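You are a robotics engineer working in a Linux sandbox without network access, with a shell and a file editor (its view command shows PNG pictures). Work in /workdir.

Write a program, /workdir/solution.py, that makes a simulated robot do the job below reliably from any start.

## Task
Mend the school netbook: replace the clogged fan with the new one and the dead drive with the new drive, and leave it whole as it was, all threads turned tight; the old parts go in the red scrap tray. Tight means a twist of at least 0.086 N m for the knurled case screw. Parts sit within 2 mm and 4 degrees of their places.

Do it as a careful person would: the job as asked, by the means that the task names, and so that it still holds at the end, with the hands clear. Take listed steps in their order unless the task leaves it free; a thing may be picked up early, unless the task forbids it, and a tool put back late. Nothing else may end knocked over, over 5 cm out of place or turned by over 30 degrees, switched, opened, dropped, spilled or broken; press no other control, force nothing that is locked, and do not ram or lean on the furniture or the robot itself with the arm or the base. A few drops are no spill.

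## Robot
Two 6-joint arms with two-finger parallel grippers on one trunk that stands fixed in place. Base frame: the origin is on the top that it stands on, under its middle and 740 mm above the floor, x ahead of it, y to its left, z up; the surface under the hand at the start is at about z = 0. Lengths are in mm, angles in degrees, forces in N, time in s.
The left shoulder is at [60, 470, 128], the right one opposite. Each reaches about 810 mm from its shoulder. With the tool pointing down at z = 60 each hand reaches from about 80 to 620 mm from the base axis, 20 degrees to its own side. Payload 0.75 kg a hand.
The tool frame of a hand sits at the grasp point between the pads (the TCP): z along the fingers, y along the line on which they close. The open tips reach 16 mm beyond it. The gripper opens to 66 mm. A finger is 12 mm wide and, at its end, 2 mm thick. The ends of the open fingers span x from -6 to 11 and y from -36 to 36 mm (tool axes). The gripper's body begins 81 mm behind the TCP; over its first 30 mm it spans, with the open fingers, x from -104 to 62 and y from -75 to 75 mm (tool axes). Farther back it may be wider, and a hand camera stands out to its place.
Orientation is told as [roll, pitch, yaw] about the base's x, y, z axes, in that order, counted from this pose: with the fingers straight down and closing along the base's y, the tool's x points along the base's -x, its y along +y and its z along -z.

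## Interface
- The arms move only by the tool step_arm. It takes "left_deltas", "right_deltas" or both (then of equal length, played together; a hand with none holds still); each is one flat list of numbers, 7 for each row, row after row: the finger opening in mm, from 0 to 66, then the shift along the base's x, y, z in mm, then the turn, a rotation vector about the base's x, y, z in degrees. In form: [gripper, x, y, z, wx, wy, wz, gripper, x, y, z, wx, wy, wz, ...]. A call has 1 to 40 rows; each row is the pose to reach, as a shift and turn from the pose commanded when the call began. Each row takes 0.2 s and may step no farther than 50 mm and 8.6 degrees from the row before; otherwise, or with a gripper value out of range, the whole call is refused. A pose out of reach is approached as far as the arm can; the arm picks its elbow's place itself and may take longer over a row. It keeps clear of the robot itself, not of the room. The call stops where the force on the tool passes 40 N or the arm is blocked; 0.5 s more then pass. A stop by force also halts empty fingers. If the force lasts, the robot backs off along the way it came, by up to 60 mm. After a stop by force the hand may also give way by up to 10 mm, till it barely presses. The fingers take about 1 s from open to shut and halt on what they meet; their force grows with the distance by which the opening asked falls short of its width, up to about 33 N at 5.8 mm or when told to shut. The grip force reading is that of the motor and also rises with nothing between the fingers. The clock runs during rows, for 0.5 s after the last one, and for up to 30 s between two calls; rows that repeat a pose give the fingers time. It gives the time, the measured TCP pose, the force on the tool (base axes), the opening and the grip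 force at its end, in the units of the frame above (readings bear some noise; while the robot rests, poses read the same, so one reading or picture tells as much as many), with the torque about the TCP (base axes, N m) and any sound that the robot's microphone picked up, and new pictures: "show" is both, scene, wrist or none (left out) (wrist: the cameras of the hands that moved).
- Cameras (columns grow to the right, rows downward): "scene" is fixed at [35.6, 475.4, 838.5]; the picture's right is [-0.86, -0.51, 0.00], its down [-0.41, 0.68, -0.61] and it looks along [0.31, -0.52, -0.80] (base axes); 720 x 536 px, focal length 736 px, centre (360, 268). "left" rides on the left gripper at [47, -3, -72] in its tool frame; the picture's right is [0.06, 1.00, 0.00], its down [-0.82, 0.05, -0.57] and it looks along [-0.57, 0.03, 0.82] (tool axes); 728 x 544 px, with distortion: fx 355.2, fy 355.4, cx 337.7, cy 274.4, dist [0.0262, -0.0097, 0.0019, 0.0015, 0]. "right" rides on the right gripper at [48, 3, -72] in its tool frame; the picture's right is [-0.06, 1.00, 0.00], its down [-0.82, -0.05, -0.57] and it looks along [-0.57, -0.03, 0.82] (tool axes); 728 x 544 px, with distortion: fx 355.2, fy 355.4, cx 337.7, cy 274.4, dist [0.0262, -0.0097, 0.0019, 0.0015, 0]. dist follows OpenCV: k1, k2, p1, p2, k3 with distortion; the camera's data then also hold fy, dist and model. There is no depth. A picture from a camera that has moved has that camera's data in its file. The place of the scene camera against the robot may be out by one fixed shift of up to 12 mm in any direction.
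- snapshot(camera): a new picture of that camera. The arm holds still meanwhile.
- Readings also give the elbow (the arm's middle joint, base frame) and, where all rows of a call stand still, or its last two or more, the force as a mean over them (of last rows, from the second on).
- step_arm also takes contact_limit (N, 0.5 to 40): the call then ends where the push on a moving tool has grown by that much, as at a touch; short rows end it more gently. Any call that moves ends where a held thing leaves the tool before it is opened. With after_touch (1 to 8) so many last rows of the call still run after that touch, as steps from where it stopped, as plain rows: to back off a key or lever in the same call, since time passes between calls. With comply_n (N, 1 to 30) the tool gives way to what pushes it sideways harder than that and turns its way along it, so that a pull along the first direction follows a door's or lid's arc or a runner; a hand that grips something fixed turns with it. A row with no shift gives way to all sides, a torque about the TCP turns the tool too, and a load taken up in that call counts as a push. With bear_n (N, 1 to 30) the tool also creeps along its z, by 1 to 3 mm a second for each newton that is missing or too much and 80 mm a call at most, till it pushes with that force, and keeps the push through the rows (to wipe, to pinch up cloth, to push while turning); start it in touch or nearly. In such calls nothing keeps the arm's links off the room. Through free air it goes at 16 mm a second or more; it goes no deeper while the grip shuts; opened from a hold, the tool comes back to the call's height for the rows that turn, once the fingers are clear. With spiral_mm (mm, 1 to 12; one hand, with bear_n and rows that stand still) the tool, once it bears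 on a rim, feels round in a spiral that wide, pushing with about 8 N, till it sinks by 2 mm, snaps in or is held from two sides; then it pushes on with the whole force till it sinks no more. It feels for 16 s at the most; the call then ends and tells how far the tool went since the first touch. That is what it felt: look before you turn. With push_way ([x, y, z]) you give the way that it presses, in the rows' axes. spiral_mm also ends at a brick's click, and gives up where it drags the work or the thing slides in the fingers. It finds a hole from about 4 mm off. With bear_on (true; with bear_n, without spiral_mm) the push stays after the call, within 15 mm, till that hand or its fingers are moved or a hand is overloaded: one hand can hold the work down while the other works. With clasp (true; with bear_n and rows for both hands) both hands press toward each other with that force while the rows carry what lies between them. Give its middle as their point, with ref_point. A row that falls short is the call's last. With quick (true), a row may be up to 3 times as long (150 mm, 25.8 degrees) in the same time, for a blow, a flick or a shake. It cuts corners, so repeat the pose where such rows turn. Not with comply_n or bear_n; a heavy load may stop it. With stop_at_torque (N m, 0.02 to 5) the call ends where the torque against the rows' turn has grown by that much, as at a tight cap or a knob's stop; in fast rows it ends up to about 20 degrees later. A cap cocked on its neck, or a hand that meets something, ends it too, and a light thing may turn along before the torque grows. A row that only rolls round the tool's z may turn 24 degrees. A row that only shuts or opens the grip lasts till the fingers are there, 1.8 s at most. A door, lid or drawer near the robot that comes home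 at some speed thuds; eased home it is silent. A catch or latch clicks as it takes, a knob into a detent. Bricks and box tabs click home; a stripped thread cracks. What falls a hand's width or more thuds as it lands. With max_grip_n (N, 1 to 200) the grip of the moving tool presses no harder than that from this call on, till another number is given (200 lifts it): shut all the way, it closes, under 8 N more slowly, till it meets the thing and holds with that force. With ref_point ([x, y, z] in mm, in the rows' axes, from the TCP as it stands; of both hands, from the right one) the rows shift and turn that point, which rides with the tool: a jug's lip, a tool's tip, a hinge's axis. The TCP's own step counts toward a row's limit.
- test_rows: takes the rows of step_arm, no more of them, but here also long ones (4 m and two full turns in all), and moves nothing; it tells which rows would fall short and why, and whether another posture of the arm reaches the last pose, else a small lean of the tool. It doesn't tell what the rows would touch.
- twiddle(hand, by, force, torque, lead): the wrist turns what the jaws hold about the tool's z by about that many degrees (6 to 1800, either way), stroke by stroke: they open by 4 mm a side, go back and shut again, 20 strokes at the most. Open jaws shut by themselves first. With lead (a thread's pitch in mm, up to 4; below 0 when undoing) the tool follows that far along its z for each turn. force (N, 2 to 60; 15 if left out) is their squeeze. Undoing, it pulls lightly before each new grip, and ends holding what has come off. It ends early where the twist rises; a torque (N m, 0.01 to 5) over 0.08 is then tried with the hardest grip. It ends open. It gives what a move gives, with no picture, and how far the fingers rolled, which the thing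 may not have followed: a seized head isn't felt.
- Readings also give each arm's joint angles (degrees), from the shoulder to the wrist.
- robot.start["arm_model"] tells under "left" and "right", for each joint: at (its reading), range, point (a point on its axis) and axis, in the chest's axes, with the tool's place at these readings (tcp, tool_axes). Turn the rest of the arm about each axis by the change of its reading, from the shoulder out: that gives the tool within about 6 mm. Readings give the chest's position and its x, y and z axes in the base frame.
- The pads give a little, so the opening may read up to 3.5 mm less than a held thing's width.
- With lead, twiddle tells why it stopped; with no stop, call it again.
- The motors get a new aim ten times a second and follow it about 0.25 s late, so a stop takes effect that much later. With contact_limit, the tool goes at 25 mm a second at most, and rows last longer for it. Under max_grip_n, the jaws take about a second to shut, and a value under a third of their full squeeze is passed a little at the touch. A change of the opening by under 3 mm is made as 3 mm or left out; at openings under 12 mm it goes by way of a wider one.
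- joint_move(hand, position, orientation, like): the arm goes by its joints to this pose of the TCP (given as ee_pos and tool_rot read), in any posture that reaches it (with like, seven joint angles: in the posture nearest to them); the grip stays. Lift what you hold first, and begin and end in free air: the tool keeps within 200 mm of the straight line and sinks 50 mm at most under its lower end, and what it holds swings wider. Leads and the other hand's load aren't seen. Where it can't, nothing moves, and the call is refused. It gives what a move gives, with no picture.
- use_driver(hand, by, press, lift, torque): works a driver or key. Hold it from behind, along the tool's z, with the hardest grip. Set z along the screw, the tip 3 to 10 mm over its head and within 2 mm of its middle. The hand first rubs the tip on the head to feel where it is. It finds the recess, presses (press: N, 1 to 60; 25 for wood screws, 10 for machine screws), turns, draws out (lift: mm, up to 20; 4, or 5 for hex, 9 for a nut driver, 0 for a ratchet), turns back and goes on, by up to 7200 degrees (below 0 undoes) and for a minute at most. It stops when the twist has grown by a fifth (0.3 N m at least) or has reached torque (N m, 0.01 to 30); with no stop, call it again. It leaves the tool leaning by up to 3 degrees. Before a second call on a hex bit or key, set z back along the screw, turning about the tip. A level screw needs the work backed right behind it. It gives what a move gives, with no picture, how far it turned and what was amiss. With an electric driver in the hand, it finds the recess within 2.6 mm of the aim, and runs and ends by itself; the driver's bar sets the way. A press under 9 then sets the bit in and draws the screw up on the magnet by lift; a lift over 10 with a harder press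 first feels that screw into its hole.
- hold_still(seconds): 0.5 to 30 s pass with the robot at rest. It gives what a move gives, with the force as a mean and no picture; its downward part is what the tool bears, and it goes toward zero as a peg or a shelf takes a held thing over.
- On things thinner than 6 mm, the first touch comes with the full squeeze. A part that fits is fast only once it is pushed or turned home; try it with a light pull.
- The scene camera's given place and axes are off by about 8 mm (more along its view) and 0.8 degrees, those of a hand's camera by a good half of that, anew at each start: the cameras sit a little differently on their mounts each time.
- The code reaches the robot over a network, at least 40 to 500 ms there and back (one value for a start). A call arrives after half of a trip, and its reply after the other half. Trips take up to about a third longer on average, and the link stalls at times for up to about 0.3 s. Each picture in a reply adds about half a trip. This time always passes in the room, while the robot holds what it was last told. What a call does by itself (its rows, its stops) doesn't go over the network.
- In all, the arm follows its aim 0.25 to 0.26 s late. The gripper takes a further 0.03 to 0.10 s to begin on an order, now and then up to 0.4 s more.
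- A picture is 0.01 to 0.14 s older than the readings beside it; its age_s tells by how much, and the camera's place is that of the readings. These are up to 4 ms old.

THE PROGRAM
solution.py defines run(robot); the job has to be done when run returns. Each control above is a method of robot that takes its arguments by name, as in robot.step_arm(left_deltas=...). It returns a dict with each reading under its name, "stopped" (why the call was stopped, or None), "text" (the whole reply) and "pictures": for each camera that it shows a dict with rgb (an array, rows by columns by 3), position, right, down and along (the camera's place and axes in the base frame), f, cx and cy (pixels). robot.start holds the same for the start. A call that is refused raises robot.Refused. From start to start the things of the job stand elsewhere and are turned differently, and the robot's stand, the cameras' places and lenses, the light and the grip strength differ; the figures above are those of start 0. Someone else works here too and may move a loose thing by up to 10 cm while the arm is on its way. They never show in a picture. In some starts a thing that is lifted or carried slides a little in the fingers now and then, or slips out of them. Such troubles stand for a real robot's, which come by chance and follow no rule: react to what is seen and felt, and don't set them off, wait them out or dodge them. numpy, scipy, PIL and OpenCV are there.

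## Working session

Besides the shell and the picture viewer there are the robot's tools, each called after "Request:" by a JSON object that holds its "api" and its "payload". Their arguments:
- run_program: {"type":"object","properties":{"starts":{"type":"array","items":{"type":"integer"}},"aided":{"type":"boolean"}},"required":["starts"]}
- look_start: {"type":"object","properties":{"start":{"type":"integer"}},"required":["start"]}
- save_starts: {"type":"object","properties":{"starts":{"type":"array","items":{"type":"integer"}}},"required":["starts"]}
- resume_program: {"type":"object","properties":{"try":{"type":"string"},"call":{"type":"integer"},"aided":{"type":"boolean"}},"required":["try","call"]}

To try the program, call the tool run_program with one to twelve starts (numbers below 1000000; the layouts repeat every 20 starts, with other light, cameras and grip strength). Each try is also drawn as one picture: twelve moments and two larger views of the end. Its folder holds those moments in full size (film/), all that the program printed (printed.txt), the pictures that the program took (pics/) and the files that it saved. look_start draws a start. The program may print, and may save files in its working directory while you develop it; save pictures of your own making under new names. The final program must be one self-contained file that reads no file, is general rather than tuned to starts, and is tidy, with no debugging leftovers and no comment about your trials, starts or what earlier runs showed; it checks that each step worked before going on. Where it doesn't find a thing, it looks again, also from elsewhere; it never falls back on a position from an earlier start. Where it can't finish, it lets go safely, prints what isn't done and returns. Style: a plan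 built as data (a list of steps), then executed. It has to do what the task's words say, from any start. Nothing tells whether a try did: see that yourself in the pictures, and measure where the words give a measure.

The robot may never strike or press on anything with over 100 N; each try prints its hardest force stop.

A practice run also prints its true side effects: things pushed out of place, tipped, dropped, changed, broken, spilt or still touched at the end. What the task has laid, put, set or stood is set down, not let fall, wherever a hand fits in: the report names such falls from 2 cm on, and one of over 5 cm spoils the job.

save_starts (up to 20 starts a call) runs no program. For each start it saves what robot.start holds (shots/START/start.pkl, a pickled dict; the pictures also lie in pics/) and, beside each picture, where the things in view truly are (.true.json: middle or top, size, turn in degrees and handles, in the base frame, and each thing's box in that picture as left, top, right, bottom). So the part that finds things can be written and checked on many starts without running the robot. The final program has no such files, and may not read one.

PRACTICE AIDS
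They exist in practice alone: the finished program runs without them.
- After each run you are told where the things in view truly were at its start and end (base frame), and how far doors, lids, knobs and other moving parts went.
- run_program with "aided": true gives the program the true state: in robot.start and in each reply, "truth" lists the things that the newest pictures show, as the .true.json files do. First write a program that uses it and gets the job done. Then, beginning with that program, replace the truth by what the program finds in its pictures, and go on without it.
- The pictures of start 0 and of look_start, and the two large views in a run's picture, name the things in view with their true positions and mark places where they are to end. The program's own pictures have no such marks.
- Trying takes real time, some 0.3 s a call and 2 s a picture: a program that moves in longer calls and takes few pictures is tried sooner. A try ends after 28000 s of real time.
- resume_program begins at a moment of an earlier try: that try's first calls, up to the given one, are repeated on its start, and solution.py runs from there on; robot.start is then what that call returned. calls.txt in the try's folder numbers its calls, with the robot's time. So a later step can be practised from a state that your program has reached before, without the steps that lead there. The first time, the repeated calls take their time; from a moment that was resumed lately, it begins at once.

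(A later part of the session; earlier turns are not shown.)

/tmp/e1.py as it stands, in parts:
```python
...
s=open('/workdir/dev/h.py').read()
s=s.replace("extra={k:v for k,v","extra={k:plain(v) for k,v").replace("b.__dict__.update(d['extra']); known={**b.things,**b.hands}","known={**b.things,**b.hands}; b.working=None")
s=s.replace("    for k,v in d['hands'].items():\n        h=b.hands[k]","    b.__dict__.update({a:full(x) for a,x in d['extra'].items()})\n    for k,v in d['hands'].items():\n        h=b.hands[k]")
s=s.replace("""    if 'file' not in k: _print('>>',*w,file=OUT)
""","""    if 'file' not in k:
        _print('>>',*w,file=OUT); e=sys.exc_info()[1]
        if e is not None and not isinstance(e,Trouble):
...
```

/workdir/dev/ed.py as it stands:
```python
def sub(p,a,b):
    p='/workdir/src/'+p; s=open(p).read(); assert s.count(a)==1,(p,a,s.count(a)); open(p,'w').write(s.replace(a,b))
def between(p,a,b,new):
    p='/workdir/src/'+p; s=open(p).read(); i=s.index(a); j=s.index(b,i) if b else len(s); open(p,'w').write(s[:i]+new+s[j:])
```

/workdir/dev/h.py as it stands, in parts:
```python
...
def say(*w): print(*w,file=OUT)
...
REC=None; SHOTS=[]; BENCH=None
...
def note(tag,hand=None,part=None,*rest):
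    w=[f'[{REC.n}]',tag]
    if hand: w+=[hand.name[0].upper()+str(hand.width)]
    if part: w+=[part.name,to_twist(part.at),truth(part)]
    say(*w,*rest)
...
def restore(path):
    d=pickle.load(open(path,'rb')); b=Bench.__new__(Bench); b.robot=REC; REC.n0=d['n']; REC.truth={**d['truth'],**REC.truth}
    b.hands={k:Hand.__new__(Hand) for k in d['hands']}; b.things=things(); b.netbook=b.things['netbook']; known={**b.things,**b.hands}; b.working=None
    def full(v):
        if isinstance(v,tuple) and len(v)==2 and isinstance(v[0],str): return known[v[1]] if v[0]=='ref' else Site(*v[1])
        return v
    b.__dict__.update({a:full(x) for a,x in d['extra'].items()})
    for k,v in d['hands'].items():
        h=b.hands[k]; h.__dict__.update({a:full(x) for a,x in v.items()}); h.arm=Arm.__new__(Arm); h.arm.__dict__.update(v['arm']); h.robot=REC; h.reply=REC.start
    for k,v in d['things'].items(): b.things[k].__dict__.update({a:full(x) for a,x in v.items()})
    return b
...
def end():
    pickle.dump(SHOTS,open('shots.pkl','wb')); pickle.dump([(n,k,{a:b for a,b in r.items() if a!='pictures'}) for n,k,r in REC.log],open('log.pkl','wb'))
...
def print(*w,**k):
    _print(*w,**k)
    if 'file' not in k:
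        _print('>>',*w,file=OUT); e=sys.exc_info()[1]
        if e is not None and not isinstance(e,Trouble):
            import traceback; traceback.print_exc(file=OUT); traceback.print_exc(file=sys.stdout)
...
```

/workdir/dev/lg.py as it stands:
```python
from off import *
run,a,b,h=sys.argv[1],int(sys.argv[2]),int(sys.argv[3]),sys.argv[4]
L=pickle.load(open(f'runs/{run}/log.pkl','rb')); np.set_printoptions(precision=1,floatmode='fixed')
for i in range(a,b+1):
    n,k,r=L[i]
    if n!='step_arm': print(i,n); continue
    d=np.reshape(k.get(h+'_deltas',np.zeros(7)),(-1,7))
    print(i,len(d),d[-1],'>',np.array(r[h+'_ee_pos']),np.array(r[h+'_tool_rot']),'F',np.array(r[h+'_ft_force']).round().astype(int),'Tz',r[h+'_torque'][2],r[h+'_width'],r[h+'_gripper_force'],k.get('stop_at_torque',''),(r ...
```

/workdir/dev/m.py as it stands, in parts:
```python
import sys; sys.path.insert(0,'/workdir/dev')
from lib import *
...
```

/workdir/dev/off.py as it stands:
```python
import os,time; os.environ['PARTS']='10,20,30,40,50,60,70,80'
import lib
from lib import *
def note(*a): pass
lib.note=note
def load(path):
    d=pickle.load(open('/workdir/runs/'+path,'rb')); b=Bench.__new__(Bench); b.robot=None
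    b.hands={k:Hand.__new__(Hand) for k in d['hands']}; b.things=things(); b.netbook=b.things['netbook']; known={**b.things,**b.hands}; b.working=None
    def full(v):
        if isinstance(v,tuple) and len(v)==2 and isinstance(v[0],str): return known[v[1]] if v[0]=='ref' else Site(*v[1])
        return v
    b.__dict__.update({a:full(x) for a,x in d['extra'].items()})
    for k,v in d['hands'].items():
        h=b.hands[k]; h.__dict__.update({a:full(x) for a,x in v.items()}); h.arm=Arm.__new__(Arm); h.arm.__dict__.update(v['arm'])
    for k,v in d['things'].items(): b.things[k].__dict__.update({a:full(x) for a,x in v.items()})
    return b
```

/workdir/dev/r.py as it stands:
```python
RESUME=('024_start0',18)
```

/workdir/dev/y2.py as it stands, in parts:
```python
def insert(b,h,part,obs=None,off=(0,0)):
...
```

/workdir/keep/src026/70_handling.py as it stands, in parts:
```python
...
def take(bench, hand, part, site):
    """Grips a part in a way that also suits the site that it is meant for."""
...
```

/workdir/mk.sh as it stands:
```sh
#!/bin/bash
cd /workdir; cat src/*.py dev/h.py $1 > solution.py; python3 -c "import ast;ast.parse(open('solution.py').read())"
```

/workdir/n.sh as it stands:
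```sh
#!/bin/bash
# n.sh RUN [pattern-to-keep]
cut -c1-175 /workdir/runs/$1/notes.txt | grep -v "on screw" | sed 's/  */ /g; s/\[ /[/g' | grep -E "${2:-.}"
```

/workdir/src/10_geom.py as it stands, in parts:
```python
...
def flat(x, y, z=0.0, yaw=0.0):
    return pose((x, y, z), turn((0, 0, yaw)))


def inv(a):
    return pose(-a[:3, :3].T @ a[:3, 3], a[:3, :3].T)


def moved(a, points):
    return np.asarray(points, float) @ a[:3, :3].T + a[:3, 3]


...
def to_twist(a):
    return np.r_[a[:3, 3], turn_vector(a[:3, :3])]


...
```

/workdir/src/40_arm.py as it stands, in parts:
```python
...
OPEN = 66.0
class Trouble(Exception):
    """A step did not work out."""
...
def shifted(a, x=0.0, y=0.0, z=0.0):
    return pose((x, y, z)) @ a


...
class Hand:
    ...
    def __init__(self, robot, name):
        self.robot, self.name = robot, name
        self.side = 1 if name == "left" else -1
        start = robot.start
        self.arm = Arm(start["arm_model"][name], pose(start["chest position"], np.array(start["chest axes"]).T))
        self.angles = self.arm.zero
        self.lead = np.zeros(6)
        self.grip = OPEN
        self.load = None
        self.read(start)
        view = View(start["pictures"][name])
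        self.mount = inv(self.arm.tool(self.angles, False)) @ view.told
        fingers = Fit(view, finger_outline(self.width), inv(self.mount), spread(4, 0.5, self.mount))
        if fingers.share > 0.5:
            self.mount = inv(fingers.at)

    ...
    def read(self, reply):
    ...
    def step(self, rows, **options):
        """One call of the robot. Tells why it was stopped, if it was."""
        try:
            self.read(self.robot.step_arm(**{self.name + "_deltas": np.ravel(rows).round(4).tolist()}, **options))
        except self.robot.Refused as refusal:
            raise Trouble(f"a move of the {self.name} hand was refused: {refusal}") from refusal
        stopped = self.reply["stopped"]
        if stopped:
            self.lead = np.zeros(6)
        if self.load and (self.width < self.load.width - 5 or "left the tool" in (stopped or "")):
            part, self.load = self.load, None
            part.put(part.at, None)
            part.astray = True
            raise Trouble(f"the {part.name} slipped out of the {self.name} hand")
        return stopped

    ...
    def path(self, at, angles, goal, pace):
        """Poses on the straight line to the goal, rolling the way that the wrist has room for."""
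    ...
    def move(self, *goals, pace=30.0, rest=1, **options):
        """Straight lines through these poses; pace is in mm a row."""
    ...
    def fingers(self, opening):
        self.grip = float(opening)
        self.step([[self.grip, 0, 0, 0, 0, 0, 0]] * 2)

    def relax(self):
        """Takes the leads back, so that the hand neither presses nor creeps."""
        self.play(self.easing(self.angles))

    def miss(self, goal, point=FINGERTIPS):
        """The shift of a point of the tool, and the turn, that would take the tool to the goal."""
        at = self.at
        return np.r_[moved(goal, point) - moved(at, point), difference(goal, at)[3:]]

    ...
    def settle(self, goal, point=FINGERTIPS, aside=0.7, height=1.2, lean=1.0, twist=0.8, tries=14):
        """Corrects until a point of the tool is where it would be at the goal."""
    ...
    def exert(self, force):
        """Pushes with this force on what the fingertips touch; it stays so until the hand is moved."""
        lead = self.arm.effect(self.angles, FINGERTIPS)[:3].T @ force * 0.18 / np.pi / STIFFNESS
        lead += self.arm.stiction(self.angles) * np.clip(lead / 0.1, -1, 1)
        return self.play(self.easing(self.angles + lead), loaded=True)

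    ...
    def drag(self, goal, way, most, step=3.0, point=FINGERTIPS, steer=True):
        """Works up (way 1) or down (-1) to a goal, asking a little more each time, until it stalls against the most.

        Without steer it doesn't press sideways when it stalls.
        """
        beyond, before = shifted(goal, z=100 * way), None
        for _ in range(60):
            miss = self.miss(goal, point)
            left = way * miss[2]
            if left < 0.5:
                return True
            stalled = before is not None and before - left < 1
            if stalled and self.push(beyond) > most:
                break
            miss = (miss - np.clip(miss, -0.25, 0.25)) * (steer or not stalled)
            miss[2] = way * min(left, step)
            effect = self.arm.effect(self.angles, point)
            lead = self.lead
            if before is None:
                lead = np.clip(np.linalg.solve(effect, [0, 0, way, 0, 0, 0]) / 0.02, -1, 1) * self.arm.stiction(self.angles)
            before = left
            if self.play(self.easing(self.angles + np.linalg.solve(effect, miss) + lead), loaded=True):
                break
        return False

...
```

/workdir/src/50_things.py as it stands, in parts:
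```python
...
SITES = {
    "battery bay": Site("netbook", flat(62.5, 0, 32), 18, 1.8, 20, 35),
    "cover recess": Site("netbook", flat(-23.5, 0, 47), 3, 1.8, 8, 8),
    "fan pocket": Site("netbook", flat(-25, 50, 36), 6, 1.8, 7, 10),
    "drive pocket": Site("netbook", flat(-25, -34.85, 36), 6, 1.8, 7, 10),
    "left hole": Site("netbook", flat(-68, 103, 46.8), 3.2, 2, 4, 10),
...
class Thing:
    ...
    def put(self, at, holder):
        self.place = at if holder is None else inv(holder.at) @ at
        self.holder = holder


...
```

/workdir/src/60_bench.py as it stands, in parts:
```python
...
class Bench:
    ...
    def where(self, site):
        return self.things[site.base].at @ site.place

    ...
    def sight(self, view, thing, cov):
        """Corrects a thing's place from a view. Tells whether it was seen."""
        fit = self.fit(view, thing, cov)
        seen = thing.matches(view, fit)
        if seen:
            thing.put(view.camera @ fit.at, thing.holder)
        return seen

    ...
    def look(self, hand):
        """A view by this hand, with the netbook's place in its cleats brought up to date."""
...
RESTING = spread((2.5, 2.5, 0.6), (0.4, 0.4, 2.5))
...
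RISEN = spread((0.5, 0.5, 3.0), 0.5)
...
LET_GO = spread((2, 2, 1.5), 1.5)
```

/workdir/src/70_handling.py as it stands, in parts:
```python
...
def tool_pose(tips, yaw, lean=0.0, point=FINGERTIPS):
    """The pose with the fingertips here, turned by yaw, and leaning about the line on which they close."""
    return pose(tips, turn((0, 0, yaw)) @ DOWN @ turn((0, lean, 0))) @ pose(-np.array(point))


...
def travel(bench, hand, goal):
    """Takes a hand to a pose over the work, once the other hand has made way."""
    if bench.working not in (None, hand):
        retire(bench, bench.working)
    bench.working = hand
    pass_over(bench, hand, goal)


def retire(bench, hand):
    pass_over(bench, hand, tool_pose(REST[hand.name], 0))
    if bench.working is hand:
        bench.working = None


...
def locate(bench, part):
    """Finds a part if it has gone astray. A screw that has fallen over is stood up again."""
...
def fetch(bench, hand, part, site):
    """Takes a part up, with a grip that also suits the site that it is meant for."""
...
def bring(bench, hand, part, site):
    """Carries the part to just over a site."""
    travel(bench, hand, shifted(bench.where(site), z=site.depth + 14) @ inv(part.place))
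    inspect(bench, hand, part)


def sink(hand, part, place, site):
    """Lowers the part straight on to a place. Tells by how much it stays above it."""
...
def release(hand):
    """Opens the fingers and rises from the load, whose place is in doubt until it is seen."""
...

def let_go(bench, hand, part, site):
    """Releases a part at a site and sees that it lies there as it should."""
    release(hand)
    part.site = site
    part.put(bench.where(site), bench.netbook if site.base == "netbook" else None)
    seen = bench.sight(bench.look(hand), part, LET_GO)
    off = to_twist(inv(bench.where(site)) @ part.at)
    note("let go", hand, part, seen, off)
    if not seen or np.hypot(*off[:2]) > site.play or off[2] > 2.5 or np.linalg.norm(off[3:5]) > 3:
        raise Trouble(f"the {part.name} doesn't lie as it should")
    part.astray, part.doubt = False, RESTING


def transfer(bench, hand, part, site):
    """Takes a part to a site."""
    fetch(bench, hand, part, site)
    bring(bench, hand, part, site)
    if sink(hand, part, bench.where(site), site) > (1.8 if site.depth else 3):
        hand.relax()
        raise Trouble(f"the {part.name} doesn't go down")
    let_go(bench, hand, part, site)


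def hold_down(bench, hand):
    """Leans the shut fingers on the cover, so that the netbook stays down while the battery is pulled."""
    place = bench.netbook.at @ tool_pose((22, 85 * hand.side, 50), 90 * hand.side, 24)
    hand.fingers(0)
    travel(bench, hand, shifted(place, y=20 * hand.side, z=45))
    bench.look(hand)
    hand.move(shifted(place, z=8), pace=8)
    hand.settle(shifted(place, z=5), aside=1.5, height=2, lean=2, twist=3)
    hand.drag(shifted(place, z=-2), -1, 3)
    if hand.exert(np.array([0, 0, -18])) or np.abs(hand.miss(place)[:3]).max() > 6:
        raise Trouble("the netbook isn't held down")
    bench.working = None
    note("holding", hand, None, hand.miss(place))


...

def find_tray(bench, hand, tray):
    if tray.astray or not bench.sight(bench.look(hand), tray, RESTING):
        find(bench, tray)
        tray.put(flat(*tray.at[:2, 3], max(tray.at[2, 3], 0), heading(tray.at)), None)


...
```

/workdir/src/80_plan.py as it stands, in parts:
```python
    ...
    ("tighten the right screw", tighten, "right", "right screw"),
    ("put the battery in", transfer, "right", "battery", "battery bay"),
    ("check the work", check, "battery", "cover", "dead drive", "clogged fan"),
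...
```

View /workdir/v/a.png

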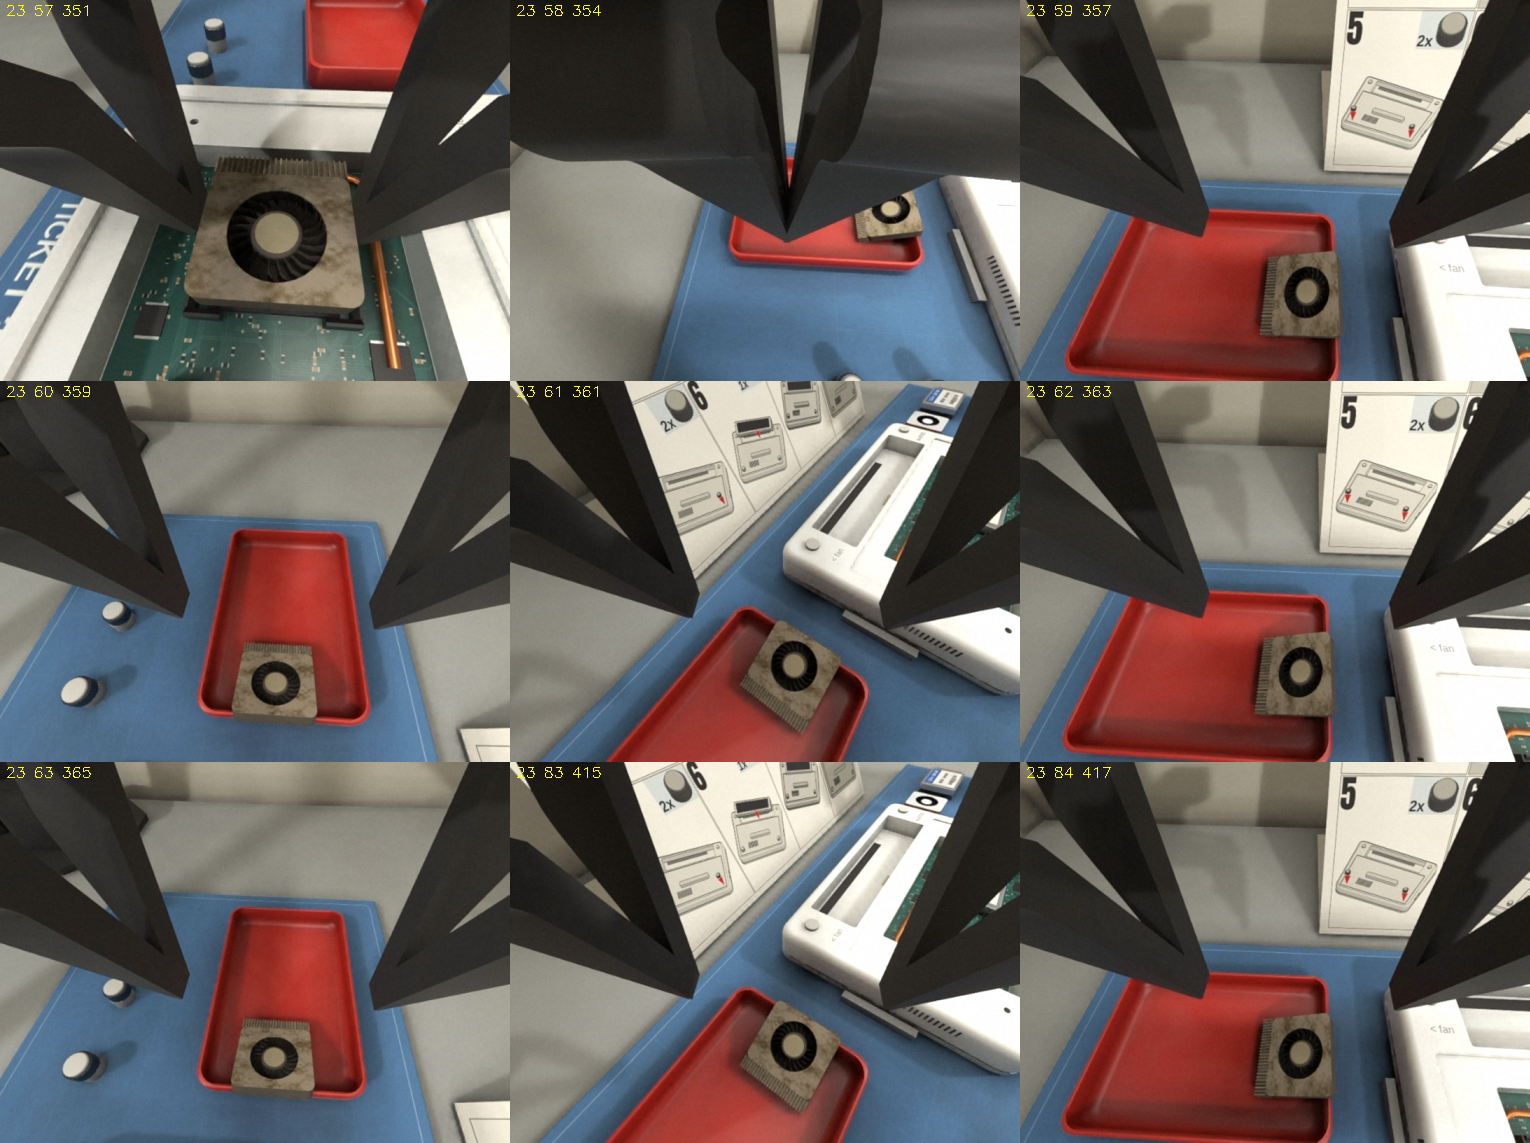

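```bash
cd /workdir && cat dev/drop.py dev/d2.py dev/lib.py dev/v2.py dev/ed.py; ls runs | sed 's/_start.*//' | uniq -c | tail -8; ls runs | grep -E '^02[789]'; python3 -c "import cv2; print(cv2.__version__)"
```

```text
ARM={}; RNG=None
_step=Hand.step
def step(s,rows,**o):
    global RNG
    rows=np.array(rows,float).reshape(-1,7)
    if RNG is None: RNG=np.random.default_rng(int(abs(REC.start['left_ee_pos'][0]*1000))+SEED)
    if s.load and ARM.get(s.load.name,0)>0 and np.linalg.norm(rows[-1,1:3])>45 and not INSIDE[0]:
        ARM[s.load.name]-=1
        k=int(RNG.integers(2,len(rows)-1)); rows=rows[:k+2].copy(); rows[k:,0]=min(66,s.load.width+8); part,s.load=s.load,None
        _step(s,rows,**o); s.lead=np.zeros(6); part.put(part.at,None); part.astray=True
        say('DROP',part.name,part.at[:3,3]); s.robot.hold_still(seconds=1.5)
        raise Trouble('dropped on purpose')
    return _step(s,rows,**o)
Hand.step=step; INSIDE=[0]; SEED=0
_turn_over=turn_over
def turn_over(*a):
    INSIDE[0]+=1
    try: _turn_over(*a)
    finally: INSIDE[0]-=1
def arm(name):
    def f(b): ARM[name]=1
    return ('arm '+name,f)
def forward(b,hand,screw,site,hole):
    fetch(b,hand,screw,hole); bring(b,hand,screw,hole); ARM[screw.name]=ARM.get('next',0); ARM['next']=0
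    transfer(b,hand,screw,site)
def again(name,site,hole):
    def f(b): ARM['next']=1
    def g(b):
        s=b.things[name]
        if ARM['next']: forward(b,b.hands['left'],s,SITES[site],SITES[hole])
        else: transfer(b,b.hands['left'],s,SITES[site])
    return [('arm',f),('drop again '+name,g)]


ARM={}; RNG=None
_step=Hand.step
def step(s,rows,**o):
    global RNG
    rows=np.array(rows,float).reshape(-1,7)
    if RNG is None: RNG=np.random.default_rng(int(abs(REC.start['left_ee_pos'][0]*1000))+SEED)
    if s.load and ARM.get(s.load.name,0)>0 and np.linalg.norm(rows[-1,1:3])>45 and not INSIDE[0]:
        ARM[s.load.name]-=1
        k=int(RNG.integers(2,len(rows)-1)); rows=rows[:k+2].copy(); rows[k:,0]=min(66,s.load.width+8); part,s.load=s.load,None
        _step(s,rows,**o); s.lead=np.zeros(6); part.put(part.at,None); part.astray=True
        say('DROP',part.name,part.at[:3,3]); s.robot.hold_still(seconds=1.5)
        raise Trouble('dropped on purpose')
    return _step(s,rows,**o)
Hand.step=step; INSIDE=[0]; SEED=0
_turn_over=turn_over
def turn_over(*a):
    INSIDE[0]+=1
    try: _turn_over(*a)
    finally: INSIDE[0]-=1
def arm(name):
    def f(b): ARM[name]=1
    return ('arm '+name,f)
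def forward(b,hand,screw,site,hole):
    fetch(b,hand,screw,hole); bring(b,hand,screw,hole); ARM[screw.name]=ARM.get('next',0); ARM['next']=0
    transfer(b,hand,screw,site)
def again(name,site,hole):
    def f(b): ARM['next']=1
    def g(b):
        s=b.things[name]
        if ARM['next']: forward(b,b.hands['left'],s,SITES[site],SITES[hole])
        else: transfer(b,b.hands['left'],s,SITES[site])
    return [('arm',f),('drop again '+name,g)]
_P=PLAN; PLAN=[]
for st in _P:
    names=[n for n in st[2:] if n in('battery','cover','clogged fan','dead drive','new fan','new drive')]
    if names and st[1] is not check: PLAN.append(arm(names[0]))
    PLAN.append(st)
_ord=[s for s in PLAN if 'tighten' not in s[0]]
PLAN=_ord
import glob, json, pickle, sys, os
from PIL import Image
def _load(names):
    for f in sorted(glob.glob('/workdir/src/*.py')):
        if any(os.path.basename(f).startswith(n) for n in names): exec(compile(open(f).read(),f,'exec'),globals())
_load(os.environ.get('PARTS','10,20,30').split(','))
def loadpic(path):
    d=json.load(open(path[:-4]+'.json')); d['rgb']=np.array(Image.open(path).convert('RGB')); return d
def overlay(view,items,scale=2):
    im=cv2.resize(view.rgb,None,fx=scale,fy=scale,interpolation=cv2.INTER_CUBIC).copy()
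    for outline,at,good in items:
        loc=moved(at,outline[:,:3]); px=(view.project(loc)+0.5)*scale-0.5
        g=np.zeros(len(outline),bool)
        if good is not None: g[good]=True
        for p,ok,z in zip(px,g,loc[:,2]):
            if z>10: cv2.circle(im,(int(round(p[0]*16)),int(round(p[1]*16))),20,(0,255,0) if ok else (255,0,255),-1,cv2.LINE_AA,4)
    return im
def grid(ims,out,cols=2):
    h=max(i.shape[0] for i in ims);w=max(i.shape[1] for i in ims)
    W=np.zeros((h*((len(ims)+cols-1)//cols),w*cols,3),np.uint8)
    for k,im in enumerate(ims): W[(k//cols)*h:(k//cols)*h+im.shape[0],(k%cols)*w:(k%cols)*w+im.shape[1]]=im
    Image.fromarray(W).save(out)
def darkmask(view):
    g=cv2.GaussianBlur(view.rgb.max(-1),(0,0),1.5); m=(g<62).astype(np.uint8)
    m=cv2.morphologyEx(m,cv2.MORPH_OPEN,np.ones((5,5),np.uint8))
    n,lab=cv2.connectedComponents(m); keep=set(lab[-2,:])|set(lab[280:,1])|set(lab[280:,-2]); keep.discard(0)
    return cv2.dilate(np.isin(lab,list(keep)).astype(np.uint8),np.ones((7,7),np.uint8))
def ortho(view,cam,x0,x1,y0,y1,z,res=0.25,step=10):
    xs=np.arange(x1,x0,-res); ys=np.arange(y1,y0,-res)
    sm=view.smooth; view.smooth=view.rgb.astype(np.float32)
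    im,ok=view.plan(cam,xs,ys,z); view.smooth=sm
    return np.clip(im,0,255).astype(np.uint8),ok
def ticks(im,x0,x1,y0,y1,res,step=10):
    im=np.ascontiguousarray(im)
    for x in np.arange(np.ceil(x0/step)*step,x1,step):
        r=int(round((x1-x)/res)); cv2.putText(im,f'{x:.0f}',(8,r+4),0,0.38,(255,255,0),1)
        for y in np.arange(np.ceil(y0/step)*step,y1,step):
            c=int(round((y1-y)/res)); cv2.drawMarker(im,(c,r),(255,0,255),cv2.MARKER_CROSS,5)
    for y in np.arange(np.ceil(y0/step)*step,y1,step):
        c=int(round((y1-y)/res)); cv2.putText(im,f'{y:.0f}',(c-12,12),0,0.38,(255,255,0),1)
    return im
np.set_printoptions(precision=2,suppress=True,linewidth=170)
def shot(s):
    p=dict(s['pic'])
    if p['rgb'].ndim<3: p['rgb']=cv2.imdecode(p['rgb'],1)
    return p
def offline(s):
    """bench and view as they were at a saved shot"""
    b=Bench.__new__(Bench); b.things=things(); b.netbook=b.things['netbook']
    class H: pass
    b.hands={}
    for k,at in s['hands'].items(): h=H(); h.at=at; h.name=k; h.load=None; h.width=66; b.hands[k]=h
    b.netbook.place=s['things']['netbook']
    for k,t in b.things.items():
        if k in s['things'] and k!='netbook': t.put(s['things'][k],{**b.things,**b.hands}.get(s['holders'][k]))
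    v=View(shot(s)); v.hidden=finger_mask(v,inv(s['mount']),s['width']); v.hand=b.hands[s['h']]; v.camera=s['cam']
    return b,v
from off import *
from t7 import crop
# v2.py THING RUN:i,j ... : landmark fit (top row) and thing fit (crop)
name=sys.argv[1]; ims=[]; cr=[]
for a in sys.argv[2:]:
    run,idx=a.split(':'); S=pickle.load(open(f'/workdir/runs/{run}/shots.pkl','rb'))
    for i in map(int,idx.split(',')):
        s=S[i]; b,v=offline(s); t=b.things[name]
        nb=b.showing(b.with_riders(b.netbook),v,np.eye(4)); nb[:,7]+=.15; o=np.vstack([b.showing([b.things['board']],v,np.eye(4)),nb])
        f=Fit(v,o,inv(v.camera),carried(2*s['doubt']+spread(.3,.1),s['tool']))
        o2=b.showing([t],v,t.at); g=Fit(v,o2,inv(v.camera)@t.at,RESTING)
        print(run,i,'landmarks',len(f.agreeing),f.shown,'thing',len(g.agreeing),g.shown,len(o2),to_twist(inv(t.at)@v.camera@g.at))
        ims.append(np.ascontiguousarray(cv2.resize(overlay(v,[(o,f.at,f.agreeing)],2),None,fx=.26,fy=.26,interpolation=cv2.INTER_AREA)[::-1,::-1]))
        l=moved(g.at,HEAD); cr.append(crop(overlay(v,[(o2,g.at,g.agreeing)],3),v.project(l)*3+1,3*20*355/l[2],283))
grid(ims+cr,'/workdir/v/a.png',len(ims))
def sub(p,a,b):
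    p='/workdir/src/'+p; s=open(p).read(); assert s.count(a)==1,(p,a,s.count(a)); open(p,'w').write(s.replace(a,b))
def between(p,a,b,new):
    p='/workdir/src/'+p; s=open(p).read(); i=s.index(a); j=s.index(b,i) if b else len(s); open(p,'w').write(s[:i]+new+s[j:])
      1 024
      1 025
      8 026
      6 027
      8 028
      8 029
     10 030
     10 031
027_start0
027_start1
027_start2
027_start3
027_start4
027_start5
028_start0
028_start1
028_start2
028_start3
028_start4
028_start5
028_start6
028_start7
029_start12
029_start13
029_start14
029_start15
029_start16
029_start17
029_start7
029_start8
4.12.0
```

```bash
cd /workdir && python3 - <<'E'
import pickle,glob,collections
c=collections.Counter()
for f in glob.glob('runs/0[23]*/log.pkl'):
    try: L=pickle.load(open(f,'rb'))
    except Exception as e: continue
    for n,k,r in L:
        if r.get('heard'): c[(n,repr(r['heard']))]+=1
print(c); print([k for k in L[5][2]]); print([ [k for k in r] for n,k,r in L if n=='snapshot'][0])
for f in sorted(glob.glob('runs/031*/log.pkl')):
    L=pickle.load(open(f,'rb'))
    for i,(n,k,r) in enumerate(L):
        if r.get('heard')=='snap': print(f[9:16],np.round(L[i-1][2]['right_ft_force']) if 0 else L[i-1][2]['right_ft_force'],end=' ')
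print([r['text'] for n,k,r in L if r.get('heard')][-1][:300])
E
grep -h "DROP" -A3 runs/028_*/notes.txt runs/029_*/notes.txt | grep -E "DROP|found" | grep -v screw | cut -c1-110 | head -5
```

```text
Counter({('step_arm', "'pop'"): 52, ('step_arm', "'snap'"): 29})
['stopped', 'text', 't', 'left_ee_pos', 'left_tool_rot', 'left_ft_force', 'left_mean force', 'left_torque', 'left_width', 'left_gripper_force', 'left_joint angles', 'left_elbow', 'right_ee_pos', 'right_tool_rot', 'right_ft_force', 'right_mean force', 'right_torque', 'right_width', 'right_gripper_force', 'right_joint angles', 'right_elbow', "left joints allow a turn about the tool's z of", 'chest position', 'chest axes', 'truth']
['stopped', 'text', 'taken', 'truth']
start21 [-1.3, -2.1, 8.5] start24 [8.4, 7.7, 4.1] start25 [-4.6, 0.0, 13.2] start26 [-9.9, -8.0, 15.2] start27 [6.4, 5.7, 10.9] start29 [-8.1, -10.3, 15.5] start30 [-3.6, -4.1, 6.4] start7/ [0.1, -3.9, 16.2] t: 1374.1
left_ee_pos: [309.8, 242.8, 167.6]
left_tool_rot: [1.9, -3.3, -1.5]
left_ft_force: [0.1, -1.0, -0.2]
left_torque: [0.0, -0.02, 0.0]
left_width: 30.4
left_gripper_force: 0.0
left_joint angles: [44.4, -3.6, 0.0, 106.0, -3.6, 76.6, 43.7]
left_elbow: [88.9, 441.8, 431.1]
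right_ee_pos: [410.5, 
DROP battery [-169.9 -139.9   37.0]
[53] found R65.5 battery [-146.6 -130.3   11.9    0.0   -0.2 -164.8] T[-147,-130,27]y15t0
DROP cover [ -58.5 -204.8   54.8]
[290] found R65.5 cover [ -55.2 -178.0   38.3   13.1    0.0   -0.1] T[-55,-180,46]y0t13
DROP clogged fan [ 24.5 161.0  59.7]
```

```bash
cd /workdir && cp -r src keep/src031 && cat > /tmp/e.py <<'E'
import sys; sys.path.insert(0,'/workdir/dev')
from ed import *
sub('40_arm.py','''        self.load = None
        self.read(start)''','''        self.load = None
        self.snapped = False
        self.read(start)''')
sub('40_arm.py','''        stopped = self.reply["stopped"]
        if stopped:''','''        stopped = self.reply["stopped"]
        self.snapped |= "snap" in (self.reply.get("heard") or "")
        if stopped:''')
sub('40_arm.py','''        beyond, before = shifted(goal, z=100 * way), None
''','''        beyond, before, snapped = shifted(goal, z=100 * way), None, self.snapped
''')
sub('40_arm.py','''            if left < 0.5:
''','''            if left < 0.5 or self.snapped != snapped:
''')
sub('50_things.py','flat(62.5, 0, 32), 18, 1.8, 20, 35)','flat(62.5, 0, 32), 18, 1.8, 12, 35)')
between('70_handling.py','def let_go(','def transfer(','''def see_placed(bench, hand, part, site):
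    """Sees that a part lies at a site as it should."""
    part.site, part.astray = site, True
    part.put(bench.where(site), bench.netbook if site.base == "netbook" else None)
    seen = bench.sight(bench.look(hand), part, LET_GO)
    off = to_twist(inv(bench.where(site)) @ part.at)
    note("let go", hand, part, seen, off)
    if not seen or np.hypot(*off[:2]) > site.play or off[2] > 2.5 or np.linalg.norm(off[3:5]) > 3:
        raise Trouble(f"the {part.name} doesn't lie as it should")
    part.astray, part.doubt = False, RESTING


def let_go(bench, hand, part, site):
    release(hand)
    see_placed(bench, hand, part, site)


''')
between('70_handling.py','def hold_down(','def find_tray(','''def touch(bench, hand, point):
    """Sets the shut fingers on a point of the netbook."""
    place = tool_pose(point, 90 * hand.side, 24)
    hand.fingers(0)
    travel(bench, hand, shifted(place, y=20 * hand.side, z=45))
    bench.look(hand)
    hand.move(shifted(place, z=8), pace=8)
    hand.settle(shifted(place, z=5), aside=1.5, height=2, lean=2, twist=3)
    hand.drag(shifted(place, z=-2), -1, 3)
    note("touch", hand, None, hand.miss(place))
    if np.abs(hand.miss(place)[:3]).max() > 6:
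        raise Trouble(f"the {hand.name} hand doesn't get down on the netbook")


def leave(hand):
    hand.relax()
    hand.move(shifted(hand.at, z=15), shifted(hand.at, y=20 * hand.side, z=45), pace=12)


def fetch_battery(bench, hand, helper, battery, site):
    """Takes the battery up. While it is pulled out of its catch, the helper holds the netbook down by the cover."""
    locate(bench, battery)
    if not hand.load and np.linalg.norm((battery.at - bench.where(SITES["battery bay"]))[:3, 3]) < 10:
        try:
            touch(bench, helper, moved(bench.netbook.at, (22, 85 * helper.side, 50)))
            if helper.exert(np.array([0, 0, -18])):
                raise Trouble("the netbook isn't held down")
            bench.working = None
            fetch(bench, hand, battery, site)
        finally:
            leave(helper)
            retire(bench, helper)
    fetch(bench, hand, battery, site)


def pull_battery(bench, hand, helper, battery, site):
    fetch_battery(bench, hand, helper, battery, site)
    transfer(bench, hand, battery, site)


def press_home(bench, hand, battery):
    """Presses on the battery, in the middle and then near each end, until its catch is heard to take."""
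    hand.fingers(OPEN)
    bench.sight(bench.look(hand), battery, LET_GO + RISEN)
    for y in (0, 55, -55):
        if not hand.snapped:
            try:
                touch(bench, hand, moved(battery.at, (3, y, 30.5)))
                any(hand.snapped or hand.exert(np.array([0, 0, -force])) for force in (9, 14, 19, 24))
            finally:
                leave(hand)
    hand.fingers(OPEN)


def fit_battery(bench, hand, helper, battery, site):
    """Pushes the battery into its bay until it snaps in."""
    fetch_battery(bench, hand, helper, battery, site)
    bring(bench, hand, battery, site)
    hand.snapped = False
    if sink(hand, battery, bench.where(site), site) > 8:
        hand.relax()
        raise Trouble("the battery doesn't go into its bay")
    release(hand)
    battery.put(battery.at, bench.netbook)
    if not hand.snapped:
        press_home(bench, hand, battery)
    if not hand.snapped:
        raise Trouble("the battery doesn't snap in")
    see_placed(bench, hand, battery, site)


''')
sub('80_plan.py','("put the battery in", transfer, "right", "battery", "battery bay"),','("put the battery in", fit_battery, "right", "left", "battery", "battery bay"),')
E
python3 /tmp/e.py; sed -i "s/h.robot=REC; h.reply=REC.start/h.robot=REC; h.reply=REC.start; h.__dict__.setdefault('snapped',False)/" dev/h.py; grep -n "== 1[678]" runs/031_start28/notes.txt; echo "RESUME=('031_start28', 16)" > dev/r.py; ./mk.sh dev/r.py
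```

```text
231:== 16 put the battery in call 745 t=1122.2
247:== 17 check the work call 827 t=1219.1
252:== 18 take the hands away call 837 t=1239.1
```

Request:
{"api": "resume_program", "payload": {"try": "031_start28", "call": 745, "aided": true}}

```text
start 28: the program ran to its end; ended at 1212 s after 63 calls; force stops 0; side effects: none; picture: runs/032_start28/film.png
truly, at the start (base frame, mm): new fan middle [410.0, -195.0, 25.0], turned -90.0 degrees; new drive middle [410.0, -300.0, 24.0], turned -90.0 degrees; service cover middle [322.0, 5.0, 54.0], turned -90.0 degrees; knurled case screw middle [277.0, 108.0, 52.0], turned -90.0 degrees; knurled case screw middle [277.0, -98.0, 52.0], turned -90.0 degrees; long-life battery middle [407.0, 5.0, 47.0], turned -90.0 degrees; clogged fan middle [320.0, 55.0, 41.0], turned -90.0 degrees; scrap tray top [390.0, 265.0, 16.0], turned -90.0 degrees; school netbook middle [345.0, 5.0, 33.0], turned -90.0 degrees; blue work board middle [340.0, 5.0, 11.0], turned -90.0 degrees; red scrap tray middle [390.0, 265.0, 23.0], turned -90.0 degrees; netbook leaflet middle [605.0, 5.0, 133.0], turned -90.0 degrees
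truly, at the end (base frame, mm): new fan middle [320.0, 56.0, 41.0], turned -90.0 degrees; service cover middle [321.0, 6.0, 54.0], turned -90.0 degrees; knurled case screw middle [277.0, 109.0, 52.0], turned -54.0 degrees; knurled case screw middle [277.0, -97.0, 52.0], turned -77.0 degrees; long-life battery middle [407.0, 6.0, 48.0], turned -90.0 degrees; clogged fan middle [390.0, 308.0, 21.0], turned -90.0 degrees; dead drive middle [391.0, 233.0, 20.0], turned -90.0 degrees; scrap tray top [391.0, 265.0, 16.0], turned -90.0 degrees; red scrap tray middle [391.0, 265.0, 23.0], turned -90.0 degrees; school netbook middle [345.0, 6.0, 33.0], turned -90.0 degrees; blue work board middle [340.0, 5.0, 11.0], turned -90.0 degrees; netbook leaflet middle [605.0, 5.0, 133.0], turned -90.0 degrees
The netbook is mended.
```

```bash
cd /workdir && ./n.sh 032_start28 | cut -c1-200; cat > dev/r2.py <<'E'
RESUME=('031_start28', 16)
def fit_battery(bench, hand, helper, battery, site):
    hand.snapped=False
    hand.reply=REC.start; hand.read(REC.start); hand.lead=np.zeros(6); hand.grip=66.
    battery.put(bench.where(site), bench.netbook); bench.working=hand
    press_home(bench,hand,battery); say('snapped',hand.snapped)
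    see_placed(bench, hand, battery, site)
PLAN=[(s[0],fit_battery,*s[2:]) if s[0]=='put the battery in' else s for s in PLAN]
E
./mk.sh dev/r2.py
```

```text
== 16 put the battery in call 745 t=1122.3
[756] gripped R53.6 battery [-229.7 -172.3 -0.3 0.0 0.1 19.8] T[-230,-172,15]y20t0 [-0.4 0.0 0.2 0.1 0.1 0.2] [0.2 0.1 -0.1 0.0 -0.0 0.1]
 drag 8.8/6 6.9/7 3.6/6 1.0/8 -0.2/8
[761] lifted R53.6 battery [-229.3 -171.9 8.9 -0.1 0.1 20.0] T[-229,-171,24]y20t0 [-0.4 -0.5 -0.2 0.2 0.0 -0.1]
[762] in hand R53.6 battery [-229.4 -172.1 9.0 0.0 0.1 19.9] T[-229,-171,24]y20t0 130 130 130 133 [0.0 -0.3 0.2 0.1 0.0 -0.1]
[764] in hand R53.6 battery [61.0 -1.9 55.4 -1.2 0.4 0.2] T[61,-1,71]y0t1 126 126 126 133 [-0.0 -0.0 0.0 0.0 0.0 -0.0]
 !! [792] snap 
 drag -16.8/-5 -13.9/-6 -12.2/-6 -9.1/-9 -8.0/-9 -7.4/-6 -7.1/-2 -6.7/-2 -6.3/-3 -5.7/-6 -5.6/-5 -5.6/-3 -5.0/-2 -2.1/-7
[792] down R53.6 battery [62.6 1.0 32.6 0.1 -0.8 0.2] T[62,1,48]y0t1 [-0.9 0.5 -0.6 -0.1 0.8 0.1]
[796] let go R65.5 battery [62.0 0.8 32.3 0.5 -0.4 0.3] T[62,1,48]y0t1 True [0.2 -0.6 0.3 0.5 -0.4 0.0]
== 17 check the work call 796 t=1188.4
[800] check battery [62.5 0.9 32.4 0.5 -1.0 0.2] T[62,1,48]y0t1 True [0.7 -0.5 0.4 0.5 -1.0 -0.1]
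[802] check cover [-24.3 0.8 46.7 -0.0 0.0 0.0] T[-24,1,54]y0t0 True [-0.1 -0.2 -0.3 -0.0 0.0 -0.2]
[804] check dead drive [45.5 230.8 16.1 0.1 0.3 0.1] T[46,228,20]y0t0 True [0.1 0.7 0.1 -0.0 0.4 0.2]
[806] check clogged fan [44.6 303.3 16.7 0.4 0.6 -0.4] T[45,303,21]y0t0 True [-0.9 1.2 0.6 0.3 0.7 -0.3]
== 18 take the hands away call 806 t=1208.7
>> The netbook is mended.
```

Request:
{"api": "resume_program", "payload": {"try": "031_start28", "call": 826, "aided": true}}

```text
start 28: the program ran to its end; ended at 1258 s after 25 calls; force stops 2, the hardest at 40 N; side effects: none; picture: runs/033_start28/film.png
truly, at the start (base frame, mm): new fan middle [410.0, -195.0, 25.0], turned -90.0 degrees; new drive middle [410.0, -300.0, 24.0], turned -90.0 degrees; service cover middle [322.0, 5.0, 54.0], turned -90.0 degrees; knurled case screw middle [277.0, 108.0, 52.0], turned -90.0 degrees; knurled case screw middle [277.0, -98.0, 52.0], turned -90.0 degrees; long-life battery middle [407.0, 5.0, 47.0], turned -90.0 degrees; clogged fan middle [320.0, 55.0, 41.0], turned -90.0 degrees; scrap tray top [390.0, 265.0, 16.0], turned -90.0 degrees; school netbook middle [345.0, 5.0, 33.0], turned -90.0 degrees; blue work board middle [340.0, 5.0, 11.0], turned -90.0 degrees; red scrap tray middle [390.0, 265.0, 23.0], turned -90.0 degrees; netbook leaflet middle [605.0, 5.0, 133.0], turned -90.0 degrees
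truly, at the end (base frame, mm): new fan middle [321.0, 57.0, 41.0], turned -90.0 degrees; service cover middle [322.0, 7.0, 54.0], turned -90.0 degrees; knurled case screw middle [278.0, 109.0, 52.0], turned -54.0 degrees; knurled case screw middle [278.0, -97.0, 52.0], turned -77.0 degrees; long-life battery middle [408.0, 6.0, 48.0], turned -90.0 degrees; clogged fan middle [390.0, 309.0, 21.0], turned -90.0 degrees; dead drive middle [391.0, 233.0, 20.0], turned -90.0 degrees; scrap tray top [391.0, 265.0, 16.0], turned -90.0 degrees; red scrap tray middle [391.0, 265.0, 23.0], turned -90.0 degrees; school netbook middle [346.0, 6.0, 33.0], turned -90.0 degrees; blue work board middle [340.0, 6.0, 11.0], turned -90.0 degrees; netbook leaflet middle [605.0, 5.0, 133.0], turned -90.0 degrees
The netbook is mended.
```

```bash
cd /workdir && ./n.sh 033_start28 | cut -c1-200;  python3 dev/lg.py 033_start28 1 16 right | cut -c1-170; python3 - <<'E'
import pickle
for run in ('033_start28','032_start28'):
  L=pickle.load(open(f'/workdir/runs/{run}/log.pkl','rb'))
  print([(i,t['centre'][2],t['tilt'],t['foot_top_z']) for i,(n,k,r) in enumerate(L) for t in r.get('truth',[]) if 'battery' in t['name']][-26::3])
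L=pickle.load(open(f'/workdir/runs/031_start28/log.pkl','rb'))
print([(i,t['centre'][2],t['tilt'],t['foot_top_z']) for i,(n,k,r) in enumerate(L) for t in r.get('truth',[]) if 'battery' in t['name'] and (i in (0,783,790,793,812,814,820,826))])
for s in (7,21,24,25,26,27,29,30):
  L=pickle.load(open(f'/workdir/runs/031_start{s}/log.pkl','rb'))
  print(s,[(t['centre'][2],t['tilt'],t['foot_top_z']) for i,(n,k,r) in enumerate(L) for t in r.get('truth',[]) if 'battery' in t['name']][-1])
E
```

```text
== 16 put the battery in call 745 t=1219.1
 !! [754] snap 
 drag -4.2/-1 -3.7/1
[754] touch R0.0 [0.5 -1.6 -1.7 -0.6 0.2 -0.5]
snapped True
[758] let go R66.0 battery [61.8 1.3 31.8 0.3 0.3 0.3] T[63,0,48]y0t0 True [-0.1 -0.3 -0.2 0.3 0.3 0.0]
== 17 check the work call 758 t=1234.3
[762] check battery [62.1 1.4 31.9 0.2 0.0 0.2] T[63,0,48]y0t0 True [0.2 -0.3 -0.1 0.2 0.0 -0.1]
[764] check cover [-24.3 1.2 46.4 -0.1 0.0 0.1] T[-23,1,54]y0t0 True [-0.2 -0.0 -0.6 -0.1 0.0 -0.1]
[766] check dead drive [45.6 230.9 15.9 0.0 0.2 0.1] T[46,227,20]y0t0 True [0.3 0.8 -0.1 -0.1 0.3 0.2]
[768] check clogged fan [44.6 303.3 16.5 0.4 0.7 -0.4] T[45,303,21]y0t0 True [-0.9 1.2 0.4 0.3 0.8 -0.2]
== 18 take the hands away call 768 t=1254.0
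>> The netbook is mended.
1 2 [66.0  0.0  0.0  0.0  0.0  0.0  0.0] > [406.2   2.5  98.1] [ -2.0  10.5 -93.6] F [ 0  0 -4] Tz 0.07 65.8 0.0  
2 snapshot
3 2 [0.0 0.0 0.0 0.0 0.0 0.0 0.0] > [407.6   4.5 100.1] [ -1.6  11.1 -93.6] F [13 18  1] Tz 0.01 0.0 25.6  
4 7 [  0.0   5.0 -31.0  34.7  16.7  -0.4  -0.9] > [413.0 -24.3 136.6] [ -2.9  27.6 -95.7] F [10 11  0] Tz -0.05 0.0 25.9  
5 snapshot
6 8 [  0.0  -1.1  27.7 -51.1  -0.5   0.5   0.6] > [411.6  -3.6  96.2] [ -2.9  28.0 -95.4] F [ -8 -10   0] Tz -0.03 0.0 25.4  
7 2 [ 0.0  0.7  0.5 -7.0 -0.6  0.3 -0.3] > [412.2  -1.9  90.4] [ -3.0  27.5 -95.3] F [-7 -8  0] Tz -0.01 0.0 26.0  
8 2 [ 0.0 -0.2 -3.8 -7.6 -0.3  0.3  0.2] > [412.2  -2.3  86.3] [ -2.8  27.6 -95.1] F [-1 -1  2] Tz -0.11 0.0 25.6  
9 2 [ 0.0  0.1 -0.8 -3.1 -0.0  0.0 -0.2] > [411.9  -1.9  85.8] [ -2.9  27.9 -95.1] F [3 3 6] Tz 0.06 0.0 25.7  
10 3 [ 0.0  1.3  3.4 13.9  1.3 -1.0  0.2] > [411.7  -2.0  85.9] [ -2.9  27.8 -95.0] F [-3 -4 -2] Tz 0.02 0.0 25.7  
11 6 [  0.0  -1.1 -24.4  50.2   0.2  -0.6   0.5] > [411.1 -21.8 133.1] [ -2.4  28.1 -94.2] F [10 10 -1] Tz -0.15 0.0 26.1  
12 2 [66.0  0.0  0.0  0.0  0.0  0.0  0.0] > [410.9 -21.7 133.5] [ -2.4  28.2 -94.0] F [10 11  0] Tz -0.05 66.0 0.0  
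13 snapshot
14 1 [0.0 0.0 0.0 0.0 0.0 0.0 0.0] > [411.1 -21.6 133.8] [ -2.4  28.2 -94.0] F [10 11  0] Tz -0.07 66.0 0.1  
15 19 [  66.0 -107.9 -258.8   21.3  -20.6  -25.6   85.9] > [ 304.0 -279.1  169.4] [ 4.0  1.6 -4.1] F [6 6 1] Tz -0.1 66.0 0.0  
16 1 [0.0 0.0 0.0 0.0 0.0 0.0 0.0] > [ 303.8 -279.9  169.2] [ 3.9  1.6 -4.2] F [5 5 2] Tz -0.13 66.0 0.0  
[(0, 49.0, 1, [32.0, 65.0]), (3, 49.0, 1, [32.0, 65.0]), (6, 49.0, 1, [32.0, 65.0]), (9, 48.0, 0, [32.0, 63.0]), (12, 48.0, 0, [32.0, 63.0]), (15, 48.0, 0, [32.0, 63.0]), (18, 48.0, 0, [32.0, 63.0]), (21, 48.0, 0, [32.0, 63.0]), (24, 48.0, 0, [32.0, 63.0])]
[(38, 54.0, 1, [38.0, 70.0]), (41, 52.0, 1, [36.0, 69.0]), (44, 52.0, 1, [34.0, 69.0]), (47, 48.0, 1, [32.0, 64.0]), (50, 48.0, 1, [32.0, 64.0]), (53, 48.0, 1, [32.0, 64.0]), (56, 48.0, 1, [32.0, 64.0]), (59, 48.0, 1, [32.0, 64.0]), (62, 48.0, 1, [32.0, 64.0])]
[(0, 47.0, 0, [32.0, 62.0]), (783, 51.0, 3, [32.0, 70.0]), (790, 51.0, 2, [32.0, 70.0]), (793, 51.0, 2, [32.0, 70.0]), (812, 51.0, 1, [34.0, 68.0]), (814, 49.0, 1, [32.0, 65.0]), (820, 49.0, 1, [32.0, 65.0]), (826, 49.0, 1, [32.0, 65.0])]
7 (47.0, 0, [32.0, 62.0])
21 (47.0, 0, [32.0, 62.0])
24 (47.0, 0, [32.0, 62.0])
25 (47.0, 0, [32.0, 62.0])
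26 (47.0, 0, [32.0, 62.0])
27 (47.0, 0, [32.0, 62.0])
29 (47.0, 0, [32.0, 62.0])
30 (47.0, 0, [32.0, 62.0])
```

```bash
cd /workdir && cat > /tmp/e.py <<'E'
import sys; sys.path.insert(0,'/workdir/dev')
from ed import *
between('70_handling.py','def press_home(','def find_tray(','''def press_home(bench, hand, battery):
    """Presses on the battery's middle and, until its catch has been heard to take, harder and near each end."""
    bench.sight(bench.look(hand), battery, LET_GO)
    for y in (0, 55, -55):
        try:
            touch(bench, hand, moved(battery.at, (3, y, 30.5)))
            for force in (15, 19, 24):
                if hand.exert(np.array([0, 0, -force])) or hand.snapped:
                    break
        finally:
            leave(hand)
        if hand.snapped:
            return
    raise Trouble("the battery doesn't snap in")


def fit_battery(bench, hand, helper, battery, site):
    """Lowers the battery into its bay and presses it home."""
    fetch_battery(bench, hand, helper, battery, site)
    bring(bench, hand, battery, site)
    hand.snapped = False
    if sink(hand, battery, bench.where(site), site) > 8:
        hand.relax()
        raise Trouble("the battery doesn't go into its bay")
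    release(hand)
    battery.put(battery.at, bench.netbook)
    press_home(bench, hand, battery)
    hand.fingers(OPEN)
    see_placed(bench, hand, battery, site)


''')
E
python3 /tmp/e.py; ./mk.sh dev/r.py
```

```text
(no output)
```

Request:
{"api": "resume_program", "payload": {"try": "031_start28", "call": 745, "aided": true}}

```text
start 28: the program ran to its end; ended at 1229 s after 76 calls; force stops 0; side effects: none; picture: runs/034_start28/film.png
truly, at the start (base frame, mm): new fan middle [410.0, -195.0, 25.0], turned -90.0 degrees; new drive middle [410.0, -300.0, 24.0], turned -90.0 degrees; service cover middle [322.0, 5.0, 54.0], turned -90.0 degrees; knurled case screw middle [277.0, 108.0, 52.0], turned -90.0 degrees; knurled case screw middle [277.0, -98.0, 52.0], turned -90.0 degrees; long-life battery middle [407.0, 5.0, 47.0], turned -90.0 degrees; clogged fan middle [320.0, 55.0, 41.0], turned -90.0 degrees; scrap tray top [390.0, 265.0, 16.0], turned -90.0 degrees; school netbook middle [345.0, 5.0, 33.0], turned -90.0 degrees; blue work board middle [340.0, 5.0, 11.0], turned -90.0 degrees; red scrap tray middle [390.0, 265.0, 23.0], turned -90.0 degrees; netbook leaflet middle [605.0, 5.0, 133.0], turned -90.0 degrees
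truly, at the end (base frame, mm): new fan middle [320.0, 56.0, 41.0], turned -90.0 degrees; service cover middle [321.0, 6.0, 54.0], turned -90.0 degrees; knurled case screw middle [277.0, 109.0, 52.0], turned -54.0 degrees; knurled case screw middle [277.0, -97.0, 52.0], turned -77.0 degrees; long-life battery middle [407.0, 6.0, 47.0], turned -90.0 degrees; clogged fan middle [390.0, 308.0, 21.0], turned -90.0 degrees; dead drive middle [391.0, 232.0, 20.0], turned -90.0 degrees; scrap tray top [391.0, 265.0, 16.0], turned -90.0 degrees; red scrap tray middle [391.0, 265.0, 23.0], turned -90.0 degrees; school netbook middle [345.0, 6.0, 33.0], turned -90.0 degrees; blue work board middle [340.0, 5.0, 11.0], turned -90.0 degrees; netbook leaflet middle [605.0, 5.0, 133.0], turned -90.0 degrees
The netbook is mended.
```

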